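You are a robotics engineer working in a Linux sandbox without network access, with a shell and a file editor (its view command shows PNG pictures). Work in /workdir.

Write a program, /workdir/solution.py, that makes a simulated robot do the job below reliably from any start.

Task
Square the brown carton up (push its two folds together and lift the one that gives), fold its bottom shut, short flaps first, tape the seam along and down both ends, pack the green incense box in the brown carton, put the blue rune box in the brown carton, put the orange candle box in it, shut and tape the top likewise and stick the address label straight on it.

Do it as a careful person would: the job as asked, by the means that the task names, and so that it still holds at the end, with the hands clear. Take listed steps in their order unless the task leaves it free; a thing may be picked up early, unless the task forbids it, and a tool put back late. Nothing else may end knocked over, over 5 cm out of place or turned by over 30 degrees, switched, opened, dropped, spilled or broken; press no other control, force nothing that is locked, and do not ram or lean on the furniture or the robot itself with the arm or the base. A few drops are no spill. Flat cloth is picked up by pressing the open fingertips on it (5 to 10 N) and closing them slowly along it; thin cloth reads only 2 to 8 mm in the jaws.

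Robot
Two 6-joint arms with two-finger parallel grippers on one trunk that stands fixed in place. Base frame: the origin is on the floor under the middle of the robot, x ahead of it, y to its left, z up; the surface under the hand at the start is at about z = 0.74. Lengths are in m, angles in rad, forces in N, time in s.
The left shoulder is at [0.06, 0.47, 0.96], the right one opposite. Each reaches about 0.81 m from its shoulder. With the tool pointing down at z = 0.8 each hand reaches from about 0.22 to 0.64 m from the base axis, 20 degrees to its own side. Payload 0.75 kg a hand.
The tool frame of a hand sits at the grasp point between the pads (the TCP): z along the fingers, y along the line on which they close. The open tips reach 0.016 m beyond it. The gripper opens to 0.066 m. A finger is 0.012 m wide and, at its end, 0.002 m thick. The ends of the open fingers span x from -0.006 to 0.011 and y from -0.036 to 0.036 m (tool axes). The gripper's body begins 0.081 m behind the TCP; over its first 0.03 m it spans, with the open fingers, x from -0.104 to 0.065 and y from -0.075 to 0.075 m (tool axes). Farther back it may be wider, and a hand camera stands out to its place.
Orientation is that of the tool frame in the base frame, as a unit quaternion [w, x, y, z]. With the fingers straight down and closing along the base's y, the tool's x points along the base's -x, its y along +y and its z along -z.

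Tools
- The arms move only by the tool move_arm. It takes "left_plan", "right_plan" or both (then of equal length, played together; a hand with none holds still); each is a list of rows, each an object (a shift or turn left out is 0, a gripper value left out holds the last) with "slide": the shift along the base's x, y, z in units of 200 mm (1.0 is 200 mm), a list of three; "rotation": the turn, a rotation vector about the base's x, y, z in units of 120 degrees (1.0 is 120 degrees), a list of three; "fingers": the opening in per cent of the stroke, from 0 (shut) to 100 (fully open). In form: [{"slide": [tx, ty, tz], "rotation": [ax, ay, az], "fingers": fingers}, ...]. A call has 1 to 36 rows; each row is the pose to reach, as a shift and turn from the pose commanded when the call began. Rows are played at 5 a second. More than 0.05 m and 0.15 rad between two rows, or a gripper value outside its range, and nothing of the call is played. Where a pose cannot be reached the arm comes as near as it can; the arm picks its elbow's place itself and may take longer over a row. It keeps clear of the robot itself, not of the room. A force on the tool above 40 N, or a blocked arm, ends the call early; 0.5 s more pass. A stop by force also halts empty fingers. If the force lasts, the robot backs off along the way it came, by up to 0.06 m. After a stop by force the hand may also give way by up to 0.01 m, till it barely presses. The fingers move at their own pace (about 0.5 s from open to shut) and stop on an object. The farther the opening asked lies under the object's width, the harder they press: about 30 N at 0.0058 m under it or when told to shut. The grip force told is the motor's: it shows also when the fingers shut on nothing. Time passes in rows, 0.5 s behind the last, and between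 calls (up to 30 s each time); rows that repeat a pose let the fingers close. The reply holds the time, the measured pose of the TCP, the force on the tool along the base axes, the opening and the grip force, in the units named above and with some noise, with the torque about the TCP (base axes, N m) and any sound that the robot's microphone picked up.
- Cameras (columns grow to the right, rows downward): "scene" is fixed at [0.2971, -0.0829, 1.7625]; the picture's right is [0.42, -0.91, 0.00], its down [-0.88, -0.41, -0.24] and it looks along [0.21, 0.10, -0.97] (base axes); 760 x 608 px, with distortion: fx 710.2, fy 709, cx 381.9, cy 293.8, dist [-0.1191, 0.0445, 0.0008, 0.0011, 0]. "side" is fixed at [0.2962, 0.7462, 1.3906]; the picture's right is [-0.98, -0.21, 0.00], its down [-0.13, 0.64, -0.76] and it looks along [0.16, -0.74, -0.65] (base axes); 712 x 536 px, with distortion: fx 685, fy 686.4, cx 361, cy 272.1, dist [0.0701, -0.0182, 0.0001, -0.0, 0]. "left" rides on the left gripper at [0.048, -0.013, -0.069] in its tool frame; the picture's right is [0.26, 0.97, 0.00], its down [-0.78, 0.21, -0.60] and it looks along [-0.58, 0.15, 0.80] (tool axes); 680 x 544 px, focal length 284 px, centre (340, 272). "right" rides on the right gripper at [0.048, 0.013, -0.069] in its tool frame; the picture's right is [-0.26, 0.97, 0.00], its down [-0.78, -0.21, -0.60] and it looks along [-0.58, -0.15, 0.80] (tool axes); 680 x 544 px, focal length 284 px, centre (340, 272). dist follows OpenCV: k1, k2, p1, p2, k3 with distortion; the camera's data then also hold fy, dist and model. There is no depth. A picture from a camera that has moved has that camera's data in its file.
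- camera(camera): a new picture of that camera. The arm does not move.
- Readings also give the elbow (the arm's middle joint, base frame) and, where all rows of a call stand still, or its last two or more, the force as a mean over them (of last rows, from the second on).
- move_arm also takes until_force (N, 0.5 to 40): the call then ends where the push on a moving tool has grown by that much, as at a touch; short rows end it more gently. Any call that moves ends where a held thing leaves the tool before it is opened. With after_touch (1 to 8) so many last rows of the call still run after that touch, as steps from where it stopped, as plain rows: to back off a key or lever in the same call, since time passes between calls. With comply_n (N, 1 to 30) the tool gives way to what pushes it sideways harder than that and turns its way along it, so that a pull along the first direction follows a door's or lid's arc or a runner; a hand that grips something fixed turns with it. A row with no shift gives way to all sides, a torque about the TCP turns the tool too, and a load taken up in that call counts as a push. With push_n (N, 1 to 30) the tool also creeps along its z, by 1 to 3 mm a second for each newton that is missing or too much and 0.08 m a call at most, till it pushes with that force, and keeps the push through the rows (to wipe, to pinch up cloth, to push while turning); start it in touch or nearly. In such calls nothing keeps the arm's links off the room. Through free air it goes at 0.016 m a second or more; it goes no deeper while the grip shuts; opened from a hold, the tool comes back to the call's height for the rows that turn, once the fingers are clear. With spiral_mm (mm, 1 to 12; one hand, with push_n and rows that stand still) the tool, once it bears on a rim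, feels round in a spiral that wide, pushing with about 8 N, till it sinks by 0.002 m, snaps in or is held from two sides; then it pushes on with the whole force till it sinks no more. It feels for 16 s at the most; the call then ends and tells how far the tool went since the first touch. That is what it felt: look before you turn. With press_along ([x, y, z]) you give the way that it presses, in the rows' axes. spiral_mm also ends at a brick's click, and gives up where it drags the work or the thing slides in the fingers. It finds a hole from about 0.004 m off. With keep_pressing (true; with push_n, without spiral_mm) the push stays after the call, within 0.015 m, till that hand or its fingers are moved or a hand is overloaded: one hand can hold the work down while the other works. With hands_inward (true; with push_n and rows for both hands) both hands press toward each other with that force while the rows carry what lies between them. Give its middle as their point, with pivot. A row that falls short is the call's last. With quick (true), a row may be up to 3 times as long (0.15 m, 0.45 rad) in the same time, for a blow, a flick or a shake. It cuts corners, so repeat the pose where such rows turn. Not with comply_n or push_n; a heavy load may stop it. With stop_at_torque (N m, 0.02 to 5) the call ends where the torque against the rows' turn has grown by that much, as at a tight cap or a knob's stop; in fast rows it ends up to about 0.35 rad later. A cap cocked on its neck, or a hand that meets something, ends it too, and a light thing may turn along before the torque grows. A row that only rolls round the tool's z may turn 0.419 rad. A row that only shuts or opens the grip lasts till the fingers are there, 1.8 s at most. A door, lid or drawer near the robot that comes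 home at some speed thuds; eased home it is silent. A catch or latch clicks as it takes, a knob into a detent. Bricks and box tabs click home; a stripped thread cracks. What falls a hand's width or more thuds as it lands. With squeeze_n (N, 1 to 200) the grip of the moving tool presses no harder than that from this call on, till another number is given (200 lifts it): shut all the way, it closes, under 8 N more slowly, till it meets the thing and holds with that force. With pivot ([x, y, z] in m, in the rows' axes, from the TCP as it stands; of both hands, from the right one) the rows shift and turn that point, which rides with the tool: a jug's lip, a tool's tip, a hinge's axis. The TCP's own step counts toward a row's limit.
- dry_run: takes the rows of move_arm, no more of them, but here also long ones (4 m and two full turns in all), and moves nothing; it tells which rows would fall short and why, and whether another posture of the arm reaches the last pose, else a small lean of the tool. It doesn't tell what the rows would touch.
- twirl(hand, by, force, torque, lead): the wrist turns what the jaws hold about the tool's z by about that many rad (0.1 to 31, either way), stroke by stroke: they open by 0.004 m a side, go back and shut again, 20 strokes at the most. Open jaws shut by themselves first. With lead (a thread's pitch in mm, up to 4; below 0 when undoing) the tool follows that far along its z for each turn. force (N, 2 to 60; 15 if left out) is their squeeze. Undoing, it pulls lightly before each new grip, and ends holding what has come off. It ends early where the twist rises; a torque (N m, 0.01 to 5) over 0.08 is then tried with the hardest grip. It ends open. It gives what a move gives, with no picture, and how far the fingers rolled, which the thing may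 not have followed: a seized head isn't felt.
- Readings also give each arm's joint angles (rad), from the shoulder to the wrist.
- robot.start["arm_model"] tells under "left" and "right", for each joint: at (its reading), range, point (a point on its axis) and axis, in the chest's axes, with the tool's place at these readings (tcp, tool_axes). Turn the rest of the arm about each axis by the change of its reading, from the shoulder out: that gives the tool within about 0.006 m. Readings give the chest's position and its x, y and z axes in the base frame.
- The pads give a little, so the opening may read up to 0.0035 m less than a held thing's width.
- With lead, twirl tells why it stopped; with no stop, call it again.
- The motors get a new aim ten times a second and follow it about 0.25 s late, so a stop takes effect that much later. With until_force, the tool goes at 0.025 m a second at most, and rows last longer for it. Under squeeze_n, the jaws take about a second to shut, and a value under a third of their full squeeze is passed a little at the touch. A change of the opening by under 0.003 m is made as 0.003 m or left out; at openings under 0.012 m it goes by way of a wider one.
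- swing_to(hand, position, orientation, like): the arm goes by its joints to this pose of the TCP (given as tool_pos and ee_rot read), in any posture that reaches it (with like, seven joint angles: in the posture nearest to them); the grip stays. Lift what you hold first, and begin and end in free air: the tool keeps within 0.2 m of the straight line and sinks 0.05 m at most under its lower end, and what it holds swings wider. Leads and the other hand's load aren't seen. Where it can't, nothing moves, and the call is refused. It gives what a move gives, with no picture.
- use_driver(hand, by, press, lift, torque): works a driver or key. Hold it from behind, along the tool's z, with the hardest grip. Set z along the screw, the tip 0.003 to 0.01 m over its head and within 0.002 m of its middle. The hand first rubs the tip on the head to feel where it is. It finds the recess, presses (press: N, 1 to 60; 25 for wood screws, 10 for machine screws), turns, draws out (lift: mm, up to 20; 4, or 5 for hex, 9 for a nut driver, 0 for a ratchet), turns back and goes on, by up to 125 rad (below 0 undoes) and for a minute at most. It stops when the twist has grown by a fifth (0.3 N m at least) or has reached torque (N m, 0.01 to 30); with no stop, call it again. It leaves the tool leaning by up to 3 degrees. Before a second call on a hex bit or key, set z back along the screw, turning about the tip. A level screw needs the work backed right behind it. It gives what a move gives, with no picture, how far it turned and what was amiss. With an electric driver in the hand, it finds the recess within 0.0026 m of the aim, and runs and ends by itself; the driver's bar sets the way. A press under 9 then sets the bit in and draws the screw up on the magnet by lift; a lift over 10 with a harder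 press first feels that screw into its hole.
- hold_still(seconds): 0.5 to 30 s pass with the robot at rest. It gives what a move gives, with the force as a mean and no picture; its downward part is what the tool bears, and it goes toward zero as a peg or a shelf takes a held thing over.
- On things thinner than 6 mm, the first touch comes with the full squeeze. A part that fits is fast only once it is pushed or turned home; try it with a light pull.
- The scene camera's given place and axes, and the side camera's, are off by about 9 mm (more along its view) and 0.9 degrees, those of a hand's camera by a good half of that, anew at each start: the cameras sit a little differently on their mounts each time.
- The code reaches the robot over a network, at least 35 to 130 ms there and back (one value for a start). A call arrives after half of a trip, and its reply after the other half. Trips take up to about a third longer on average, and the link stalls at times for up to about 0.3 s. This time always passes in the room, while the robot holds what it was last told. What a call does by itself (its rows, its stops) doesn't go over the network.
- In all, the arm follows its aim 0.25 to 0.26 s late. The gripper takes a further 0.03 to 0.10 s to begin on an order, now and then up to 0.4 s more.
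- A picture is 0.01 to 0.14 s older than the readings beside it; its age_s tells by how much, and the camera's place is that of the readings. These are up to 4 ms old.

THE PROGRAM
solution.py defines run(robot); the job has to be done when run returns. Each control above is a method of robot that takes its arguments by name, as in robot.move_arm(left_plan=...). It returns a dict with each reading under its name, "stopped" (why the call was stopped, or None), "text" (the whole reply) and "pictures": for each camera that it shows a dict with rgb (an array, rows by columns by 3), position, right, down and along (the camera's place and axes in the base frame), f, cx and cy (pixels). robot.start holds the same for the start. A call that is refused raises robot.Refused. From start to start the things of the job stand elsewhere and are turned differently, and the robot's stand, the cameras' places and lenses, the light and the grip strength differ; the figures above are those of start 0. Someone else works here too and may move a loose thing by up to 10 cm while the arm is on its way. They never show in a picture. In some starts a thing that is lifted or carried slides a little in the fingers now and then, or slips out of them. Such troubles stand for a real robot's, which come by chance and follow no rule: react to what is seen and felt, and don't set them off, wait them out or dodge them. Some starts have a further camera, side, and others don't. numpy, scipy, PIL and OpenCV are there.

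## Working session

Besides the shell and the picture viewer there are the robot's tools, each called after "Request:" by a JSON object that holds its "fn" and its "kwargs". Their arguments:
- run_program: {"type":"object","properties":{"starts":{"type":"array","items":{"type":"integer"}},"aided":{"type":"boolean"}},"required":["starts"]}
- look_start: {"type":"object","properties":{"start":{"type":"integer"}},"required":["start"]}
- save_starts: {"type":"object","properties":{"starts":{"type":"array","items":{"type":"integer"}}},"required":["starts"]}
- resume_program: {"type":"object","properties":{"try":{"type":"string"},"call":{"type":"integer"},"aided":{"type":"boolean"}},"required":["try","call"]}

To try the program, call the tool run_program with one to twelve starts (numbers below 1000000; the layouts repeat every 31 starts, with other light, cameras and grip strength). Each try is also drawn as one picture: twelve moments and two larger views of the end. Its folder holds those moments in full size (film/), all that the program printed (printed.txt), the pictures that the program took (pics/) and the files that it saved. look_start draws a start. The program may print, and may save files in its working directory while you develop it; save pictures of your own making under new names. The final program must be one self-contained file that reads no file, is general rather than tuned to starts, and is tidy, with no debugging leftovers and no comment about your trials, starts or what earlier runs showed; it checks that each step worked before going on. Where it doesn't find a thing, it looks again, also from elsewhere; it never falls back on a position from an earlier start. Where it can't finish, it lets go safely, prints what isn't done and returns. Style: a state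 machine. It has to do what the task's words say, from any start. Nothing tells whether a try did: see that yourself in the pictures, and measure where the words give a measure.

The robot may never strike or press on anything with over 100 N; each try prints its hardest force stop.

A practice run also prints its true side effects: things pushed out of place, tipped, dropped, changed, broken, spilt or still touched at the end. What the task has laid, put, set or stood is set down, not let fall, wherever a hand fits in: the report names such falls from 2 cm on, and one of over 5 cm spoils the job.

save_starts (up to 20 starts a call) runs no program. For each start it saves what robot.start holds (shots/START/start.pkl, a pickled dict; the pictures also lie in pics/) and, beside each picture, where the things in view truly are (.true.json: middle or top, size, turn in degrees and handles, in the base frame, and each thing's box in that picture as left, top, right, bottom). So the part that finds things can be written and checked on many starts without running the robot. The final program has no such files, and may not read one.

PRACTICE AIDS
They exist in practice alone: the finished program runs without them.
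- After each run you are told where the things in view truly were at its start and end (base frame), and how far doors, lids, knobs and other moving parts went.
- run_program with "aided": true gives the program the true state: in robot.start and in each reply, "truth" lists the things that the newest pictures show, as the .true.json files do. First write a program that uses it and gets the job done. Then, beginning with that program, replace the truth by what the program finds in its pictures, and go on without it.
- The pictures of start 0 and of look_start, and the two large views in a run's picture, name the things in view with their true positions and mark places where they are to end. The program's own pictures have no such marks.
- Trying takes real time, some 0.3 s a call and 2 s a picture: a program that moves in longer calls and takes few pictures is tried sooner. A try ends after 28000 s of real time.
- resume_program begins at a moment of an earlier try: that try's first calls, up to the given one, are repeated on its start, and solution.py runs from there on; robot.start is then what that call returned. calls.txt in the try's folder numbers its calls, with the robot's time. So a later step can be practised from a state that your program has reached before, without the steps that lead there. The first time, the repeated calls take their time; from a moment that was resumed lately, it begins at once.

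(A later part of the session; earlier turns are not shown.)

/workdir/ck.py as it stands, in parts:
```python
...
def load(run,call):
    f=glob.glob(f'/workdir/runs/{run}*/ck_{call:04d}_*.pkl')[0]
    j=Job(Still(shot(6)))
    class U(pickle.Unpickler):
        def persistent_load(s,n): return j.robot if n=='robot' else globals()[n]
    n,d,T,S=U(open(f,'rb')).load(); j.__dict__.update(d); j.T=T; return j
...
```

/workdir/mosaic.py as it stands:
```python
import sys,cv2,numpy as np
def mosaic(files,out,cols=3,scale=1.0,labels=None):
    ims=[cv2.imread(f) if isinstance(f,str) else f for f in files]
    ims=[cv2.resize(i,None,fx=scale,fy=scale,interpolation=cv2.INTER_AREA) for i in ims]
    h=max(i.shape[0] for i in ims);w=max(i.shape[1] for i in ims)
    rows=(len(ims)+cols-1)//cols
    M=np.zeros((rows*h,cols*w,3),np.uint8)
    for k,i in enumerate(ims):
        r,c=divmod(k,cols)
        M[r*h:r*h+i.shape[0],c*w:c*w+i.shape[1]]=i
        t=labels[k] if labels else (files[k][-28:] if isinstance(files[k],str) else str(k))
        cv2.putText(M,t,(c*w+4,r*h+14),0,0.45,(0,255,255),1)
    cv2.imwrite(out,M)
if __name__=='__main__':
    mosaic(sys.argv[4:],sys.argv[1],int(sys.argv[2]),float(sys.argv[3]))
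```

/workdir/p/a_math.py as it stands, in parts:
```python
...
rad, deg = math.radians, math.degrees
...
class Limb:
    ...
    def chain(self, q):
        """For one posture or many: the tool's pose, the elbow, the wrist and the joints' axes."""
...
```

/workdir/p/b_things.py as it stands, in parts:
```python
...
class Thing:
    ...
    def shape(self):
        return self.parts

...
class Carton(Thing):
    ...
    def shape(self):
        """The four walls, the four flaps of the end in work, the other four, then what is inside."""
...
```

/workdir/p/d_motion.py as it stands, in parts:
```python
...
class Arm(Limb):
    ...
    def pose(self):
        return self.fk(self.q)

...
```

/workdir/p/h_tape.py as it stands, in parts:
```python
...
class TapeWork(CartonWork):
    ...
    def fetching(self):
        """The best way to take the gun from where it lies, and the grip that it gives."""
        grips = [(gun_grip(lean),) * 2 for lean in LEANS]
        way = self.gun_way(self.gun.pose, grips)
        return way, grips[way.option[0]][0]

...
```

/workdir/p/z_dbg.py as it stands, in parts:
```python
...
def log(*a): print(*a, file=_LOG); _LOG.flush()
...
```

```bash
cd /workdir && cat > sm.sh <<'E'
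#!/bin/bash
# sm.sh [n]: short logs
for d in $(ls -d runs/*/ | sort | tail -${1:-1}); do echo "== $d"; grep -E "${G:-.}" $d/log.txt | grep -vE "${V:-^$}" | sed -E 's/ M \([^|]*\| T d[^ ]* dh[^ ]* tilt0//; s/ M \(.*//; s/ 90 90 90 90 90 \/.*//; s/ \/ [-0-9 ]*$//' | cut -c1-${W:-420}; grep -v "^Trouble" $d/printed.txt | tail -3 | cut -c1-300; done
E
chmod +x sm.sh; ./sm.sh 1
```

```text
== runs/090_start93/
643 TURN cf0.96 w0.94 90 86 86 44 44
  #674 STOP stopped in row 23 (right hand): the arm was blocked; the commanded pose is now the measured one
658 TAKE_GUN TROUBLE #674 stopped in row 23 (right hand): the arm was blocked; the commanded pose is now the measured one ['follow', 'play', 'check'] cf0.69 w23.0 last0.69 90 86 86 44 44
  #677 STOP stopped in row 7 (right hand): the arm was blocked; the commanded pose is now the measured one
674 RECOVER TROUBLE #677 stopped in row 7 (right hand): the arm was blocked; the commanded pose is now the measured one ['follow', 'play', 'check'] last0.69 90 86 86 44 44
  #680 STOP stopped in row 7 (right hand): the arm was blocked (forearm on something outside); the commanded pose is now the measured one
677 RECOVER TROUBLE #680 stopped in row 7 (right hand): the arm was blocked (forearm on something outside); the commanded pose is now the measured one ['follow', 'play', 'check'] last0.69 90 86 86 44 44
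  #683 STOP stopped in row 7 (right hand): the arm was blocked; the commanded pose is now the measured one
680 RECOVER TROUBLE #683 stopped in row 7 (right hand): the arm was blocked; the commanded pose is now the measured one ['follow', 'play', 'check'] last0.69 90 86 86 44 44
  #686 STOP stopped in row 4 (right hand): the arm was blocked; the commanded pose is now the measured one
683 RECOVER TROUBLE #686 stopped in row 4 (right hand): the arm was blocked; the commanded pose is now the measured one ['follow', 'play', 'check'] last0.69
686 RECOVER 90 86 86 44 44
    (147, 35) -139,-45 -126,-47 -127,-47 -126,-48r -126,-49/6 -127,-48/9 -126,-50/12 -126,-49/15 -126,-44/16 -127,-39/17 -127,-27/17r -127,-19/17 -127,-8/17r -107,16/14 -110,21 -120,7r 6,15rrS 127,-9rrrrr 126,-39/-8 127,-56/-15 128,-54/-17 128,-59/-17 214,42/-10S
691 TAPE rg0.69/-9(-3,1,-3) rg0.61/-9(-3,4,-2) cf0.94 FLAWED
756 INSPECT_TAPE #......#########.-0.01 .....-0.02
    (147, 35) -134,-47 -127,-53 -126,-53 -127,-56/5 -125,-56/5 -127,-68/9r -126,-71/13 -127,-69/16 -126,-61/16 -127,-56/18r -127,-56/19 -127,-55/20 -127,-44/20Sr -127,-36/21r -127,-23/20 -126,-10/20r -127,-8/21 -127,-5/21 -111,17 -118,8r 4,15rr 126,0rrrrr 127,-45/-8 126,-62/-14 127,-61/-16 217,36/-10S
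759 TAPE rg0.51/-7(-6,4,11) rg0.61/-8(-1,2,-2) rg0.57/-8(-1,3,-2) cf0.80 OK
832 INSPECT_TAPE ################.-0.00 .....-0.01
    (147, 35) -127,-58/4r -126,-62/4 -126,-62/3 -126,-67/6 -126,-66/6r -126,-65/9 -126,-60/11r -126,-57/13 -126,-52/14 -126,-52/15 -126,-54/17 -126,-56/19 -127,-54/21 -127,-51/23 -127,-44/24Sr -127,-35/24r -126,-23/24 -127,-17/25r -126,-7 -127,-19 -125,-3/20r 1,15/4SrrS -23,14/10r -41,15/10 -57,13/9r -74,13/10r -91,12/13r 15,15Srr
835 TAPE rg0.53/-6(3,2,13) cf0.78 FLAWED
898 INSPECT_TAPE ################.-0.01 ?????9.00
calls 901 cpu 42
```

```bash
cd /workdir && ls runs/090_start93/film runs/090_start93/pics | grep png | head -30 | tr '\n' ' '; sed -n 12,48p runs/090_start93/calls.txt | cut -c1-110 | tail -3; grep -E "^(643|658|674|686)" runs/090_start93/log.txt | cut -c1-50,150-330; python3 mosaic.py /tmp/m.png 3 0.62 $(ls runs/090_start93/film/*.png | head -3) $(ls runs/090_start93/pics/*scene.png | sed -n 2,4p)
```

```text
00_0s.png 01_59s.png 02_169s.png 03_279s.png 04_539s.png 05_829s.png 06_1142s.png 07_1198s.png 08_1378s.png 09_1402s.png 10_1604s.png 11_1618s.png 698_scene.png 704_left.png 705_right.png 706_scene.png 710_left.png 712_right.png 713_scene.png 714_scene.png 719_right.png 722_right.png 745_left.png 746_scene.png 754_left.png 755_scene.png 759_left.png 760_scene.png 767_left.png 768_right.png 46 79.0 s camera
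47 80.9 s move_arm
48 81.0 s camera
643 TURN cf0.96 w0.94 M (457,-68,793) h123 90 87 8
658 TAKE_GUN TROUBLE #674 stopped in row 23 (right cf0.69 w23.0 last0.69 M (457,-68,793) h123 90 87 87 45 46 | T d(-4,-1,1) dh-0.0 tilt0 90 86 86 44 44 / 90 90 90 90
674 RECOVER TROUBLE #677 stopped in row 7 (right hast0.69 M (457,-68,793) h123 90 87 87 45 46 | T d(-4,-1,1) dh0.1 tilt0 90 86 86 44 44 / 90 90 90 90
686 RECOVER M (456,-68,793) h124 90 87 87 45 44 | 
```

View /tmp/m.png

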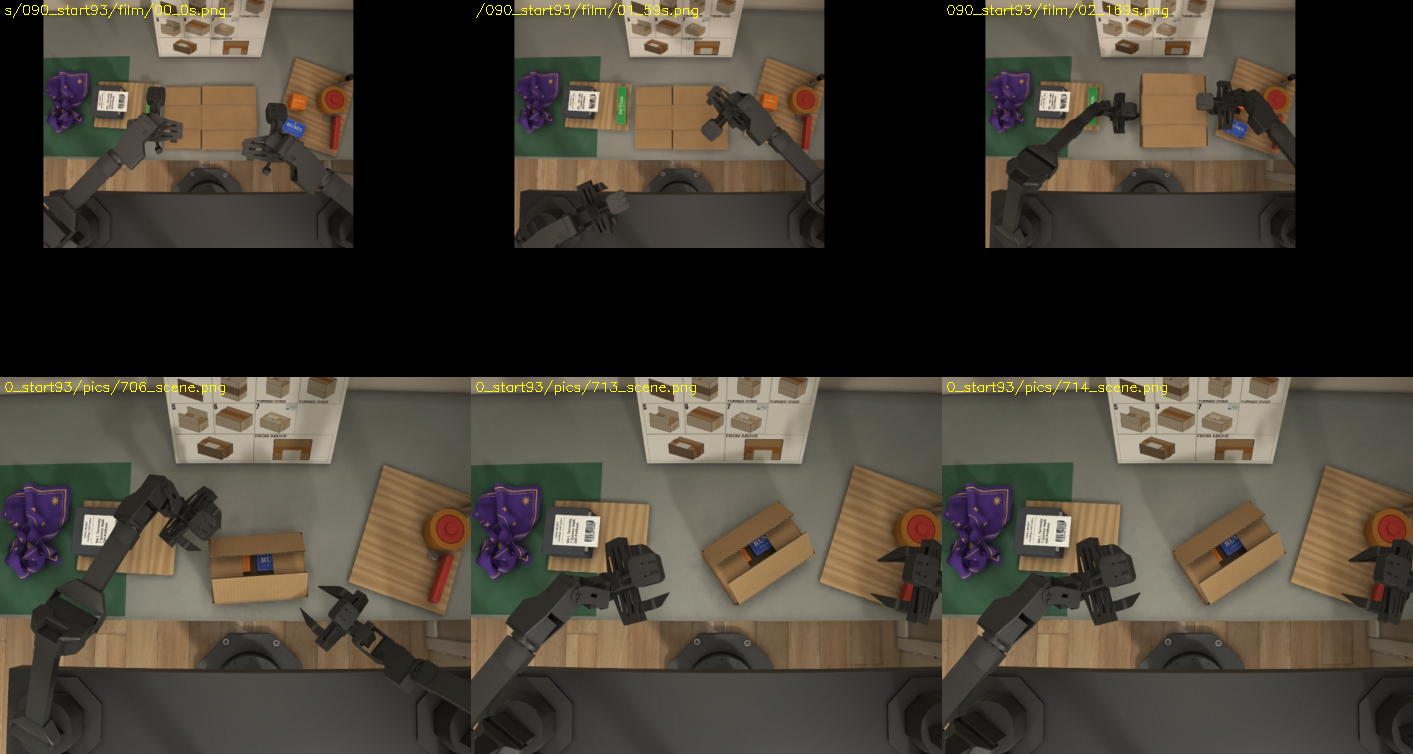

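```bash
cd /workdir && export OMP_NUM_THREADS=1; cat > t32.py <<'E'
exec(open('ck.py').read())
j=load('090_start93',658); s,R=pickle.load(open('runs/090_start93/rec.pkl','rb')); r=j.right
w,g=j.fetching(); print(w.option,w.ease,w.room, j.gun.pose.p, deg(j.gun.pose.yaw))
for i,(n,c,x) in enumerate(R):
    k=644+i
    if 670<=k<=690 and 'right_elbow' in x:
        q=np.delete(np.array(x['right_joint angles']),2); t,e,wr,_=r.chain(q); print(k,n,q.round(2),'tcp',t.p.round(3),'wr',wr.round(3),'el',e.round(2),np.array(x['right_wrist_force']))
print(w.postures[::4].round(2))
E
python3 t32.py; python3 mosaic.py /tmp/m.png 2 0.9 runs/090_start93/pics/712_right.png runs/090_start93/pics/719_right.png
```

```text
(0, -15, -25, -60, 79) 0.22837207766581624 2.666666666666667 [ 0.5974 -0.5886  0.778 ] -22.29354760697371
670 move_arm [-0.1   0.52  1.79  0.12  1.05 -2.84] tcp [ 0.437 -0.488  0.793] wr [ 0.478 -0.513  0.987] el [ 0.26 -0.49  1.19] [0.2 0.  1.7]
671 move_arm [-0.1   0.52  1.79  0.11  1.05 -2.84] tcp [ 0.438 -0.489  0.794] wr [ 0.479 -0.512  0.988] el [ 0.26 -0.49  1.19] [-0.4 -0.8 -3.5]
672 move_arm [-0.09  0.56  1.78  0.11  1.02 -2.85] tcp [ 0.44  -0.488  0.78 ] wr [ 0.481 -0.511  0.974] el [ 0.27 -0.49  1.18] [-7.6  0.3  3.9]
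673 move_arm [-0.09  0.56  1.78  0.11  1.02 -2.86] tcp [ 0.441 -0.488  0.78 ] wr [ 0.481 -0.51   0.974] el [ 0.27 -0.49  1.18] [-3.2  0.9  5.2]
674 move_arm [-0.62  0.91  1.22  1.38  1.83 -2.62] tcp [ 0.548 -0.585  0.935] wr [ 0.489 -0.776  0.939] el [ 0.28 -0.63  1.1 ] [-4.   3.  -2.2]
675 move_arm [-0.62  0.91  1.22  1.38  1.83 -2.62] tcp [ 0.548 -0.585  0.935] wr [ 0.489 -0.776  0.939] el [ 0.28 -0.63  1.1 ] [-4.8  2.7 -3. ]
676 move_arm [-0.62  0.91  1.22  1.38  1.83 -2.62] tcp [ 0.548 -0.585  0.935] wr [ 0.489 -0.776  0.939] el [ 0.28 -0.63  1.1 ] [-4.1  2.6 -1.7]
677 move_arm [-0.6   0.91  1.11  1.39  1.91 -2.49] tcp [ 0.55  -0.582  0.968] wr [ 0.508 -0.777  0.97 ] el [ 0.28 -0.62  1.1 ] [ 2.1 -1.5 -2.1]
678 move_arm [-0.6   0.91  1.11  1.39  1.91 -2.49] tcp [ 0.55  -0.581  0.968] wr [ 0.508 -0.777  0.969] el [ 0.28 -0.62  1.1 ] [-2.1  1.2 -1.7]
679 move_arm [-0.6   0.91  1.11  1.39  1.91 -2.49] tcp [ 0.55  -0.581  0.968] wr [ 0.508 -0.777  0.969] el [ 0.28 -0.62  1.1 ] [-2.1  2.  -0.6]
680 move_arm [-0.58  0.92  0.98  1.43  1.99 -2.36] tcp [ 0.554 -0.579  1.   ] wr [ 0.526 -0.777  0.998] el [ 0.29 -0.62  1.09] [ 2.9 -2.4 -2.6]
681 move_arm [-0.58  0.92  0.99  1.43  1.99 -2.36] tcp [ 0.553 -0.579  0.998] wr [ 0.525 -0.776  0.996] el [ 0.29 -0.62  1.09] [ 4.7 -1.8 -1.9]
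682 move_arm [-0.58  0.92  0.99  1.43  1.99 -2.36] tcp [ 0.553 -0.579  0.998] wr [ 0.525 -0.776  0.996] el [ 0.29 -0.62  1.09] [ 1.7 -2.3 -3. ]
683 move_arm [-0.56  0.96  0.8   1.49  2.05 -2.21] tcp [ 0.559 -0.578  1.033] wr [ 0.544 -0.777  1.029] el [ 0.29 -0.62  1.08] [ 4.  -2.2 -1.4]
684 move_arm [-0.56  0.96  0.81  1.49  2.05 -2.21] tcp [ 0.559 -0.578  1.031] wr [ 0.544 -0.777  1.027] el [ 0.29 -0.62  1.08] [-5.9  3.4 -3.6]
685 move_arm [-0.56  0.96  0.81  1.49  2.05 -2.21] tcp [ 0.559 -0.578  1.03 ] wr [ 0.544 -0.777  1.026] el [ 0.29 -0.62  1.08] [-5.8  3.7 -3.2]
686 move_arm [-0.56  0.99  0.68  1.54  2.08 -2.1 ] tcp [ 0.561 -0.578  1.049] wr [ 0.553 -0.778  1.045] el [ 0.3  -0.62  1.07] [ 7.4 -4.3 -3.3]
687 move_arm [-0.56  0.99  0.68  1.54  2.08 -2.1 ] tcp [ 0.561 -0.578  1.048] wr [ 0.553 -0.778  1.044] el [ 0.3  -0.62  1.07] [ 8.1 -4.6 -3.3]
688 move_arm [-0.56  0.97  0.48  1.66  2.07 -1.9 ] tcp [ 0.559 -0.577  1.12 ] wr [ 0.55  -0.776  1.116] el [ 0.3  -0.62  1.08] [-7.7  4.  -4.5]
689 move_arm [-0.56  0.97  0.48  1.66  2.07 -1.9 ] tcp [ 0.56  -0.577  1.119] wr [ 0.551 -0.776  1.115] el [ 0.3  -0.62  1.08] [-4.   2.8 -3.6]
[[-0.11  0.42  1.79  0.15  1.15 -2.67]
 [-0.15  0.56  1.74  0.21  1.13 -2.74]
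 [-0.26  0.64  1.47  0.44  1.51 -2.75]
 [-0.38  0.77  1.21  0.72  1.77 -2.63]
 [-0.52  0.84  1.15  1.06  1.83 -2.53]
 [-0.65  0.83  1.34  1.38  1.78 -2.62]
 [-0.68  0.76  1.4   1.48  1.78 -2.6 ]]
```

```bash
cd /workdir && ls shots | tr '\n' ' '; echo; ls shots/*/pics/*side.png | wc -l; python3 mosaic.py /tmp/m.png 4 0.5 $(ls shots/*/pics/*side.png | head -16)
```

```text
0 1 10 11 12 13 14 15 16 17 18 19 2 20 21 22 23 24 25 26 27 28 29 3 30 4 5 6 7 8 9 
31
```

View /tmp/m.png

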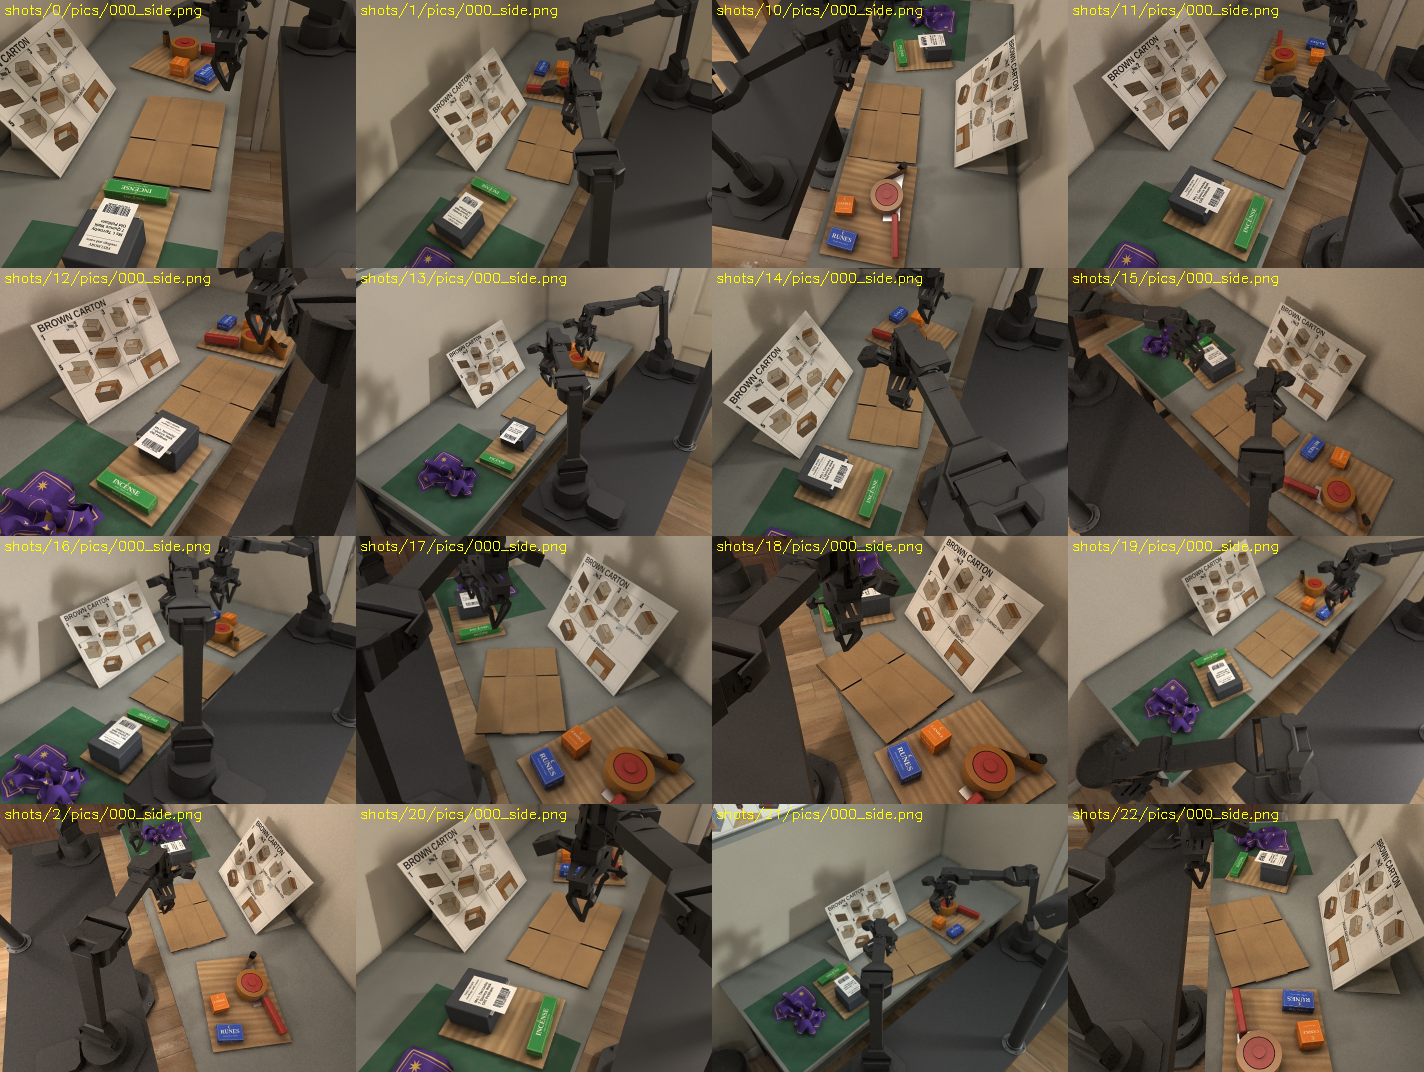

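```bash
cd /workdir && export OMP_NUM_THREADS=1; cat > t33.py <<'E'
import json,glob,numpy as np,cv2
from mosaic import mosaic
ims=[]
for k in range(31):
    T={}
    for f in glob.glob(f'shots/{k}/pics/*.true.json'):
        d=json.load(open(f)); d=d if isinstance(d,list) else d.get('things',d)
        for t in d: T[t['name']]=t
    g=lambda n:(np.round(T[n]['centre'][:2],2).tolist(),round(T[n]['yaw'])) if n in T else None
    print(k,g('carton leaflet'),g('tape gun board'),g('red tape gun'), [n for n in T if not any(w in n for w in ('carton','gun','box','label','board'))])
    c=json.load(open(f'shots/{k}/pics/000_side.json')); im=cv2.imread(f'shots/{k}/pics/000_side.png')
    if c['position'][1]>0:
        R=np.array([c['right'],c['down'],c['along']])
        for y,col in ((-0.7,(0,255,255)),(-0.8,(0,0,255)),(-0.9,(255,0,0))):
            P=np.linspace((0.3,y,0.74),(1.0,y,0.74),12); q=(P-c['position'])@R.T
            uv=cv2.projectPoints(q,np.zeros(3),np.zeros(3),np.array([[c['f'],0,c['cx']],[0,c.get('fy',c['f']),c['cy']],[0,0,1.]]),np.array(c.get('dist',[0]*5),float))[0][:,0]
            cv2.polylines(im,[uv.astype(np.int32)],False,col,1)
        m=np.clip(uv.mean(0).astype(int),(150,75),(im.shape[1]-150,im.shape[0]-75)); ims.append((k,im[m[1]-75:m[1]+75,m[0]-150:m[0]+150]))
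mosaic([i for k,i in ims],'/tmp/m.png',5,1,[str(k) for k,i in ims])
E
python3 t33.py | cut -c1-110
```

```text
0 None None None []
1 None ([0.53, -0.42], 101) ([0.52, -0.36], -159) []
2 None None None []
3 None None None []
4 None None None []
5 None None None []
6 None None None []
7 None ([0.53, -0.41], 110) ([0.51, -0.36], -150) []
8 None None None []
9 None None ([0.49, -0.36], -175) []
10 None None None []
11 None None None []
12 None None ([0.47, -0.34], -164) []
13 None None ([0.51, -0.36], -153) []
14 None ([0.47, -0.41], 77) ([0.48, -0.35], 177) []
15 None None ([0.42, -0.45], -68) []
16 None None ([0.46, -0.31], -178) []
17 None None None []
18 None None None []
19 None ([0.56, -0.4], -88) None ['purple moon cloth']
20 None None None []
21 None None None []
22 None None None []
23 None None None []
24 None ([0.57, -0.4], -92) None []
25 None None None []
26 None None ([0.58, -0.34], 172) []
27 None ([0.52, -0.42], -15) ([0.58, -0.44], 85) []
28 None ([0.38, -0.48], 0) ([0.44, -0.48], 100) []
29 None None None []
30 None None None []
```

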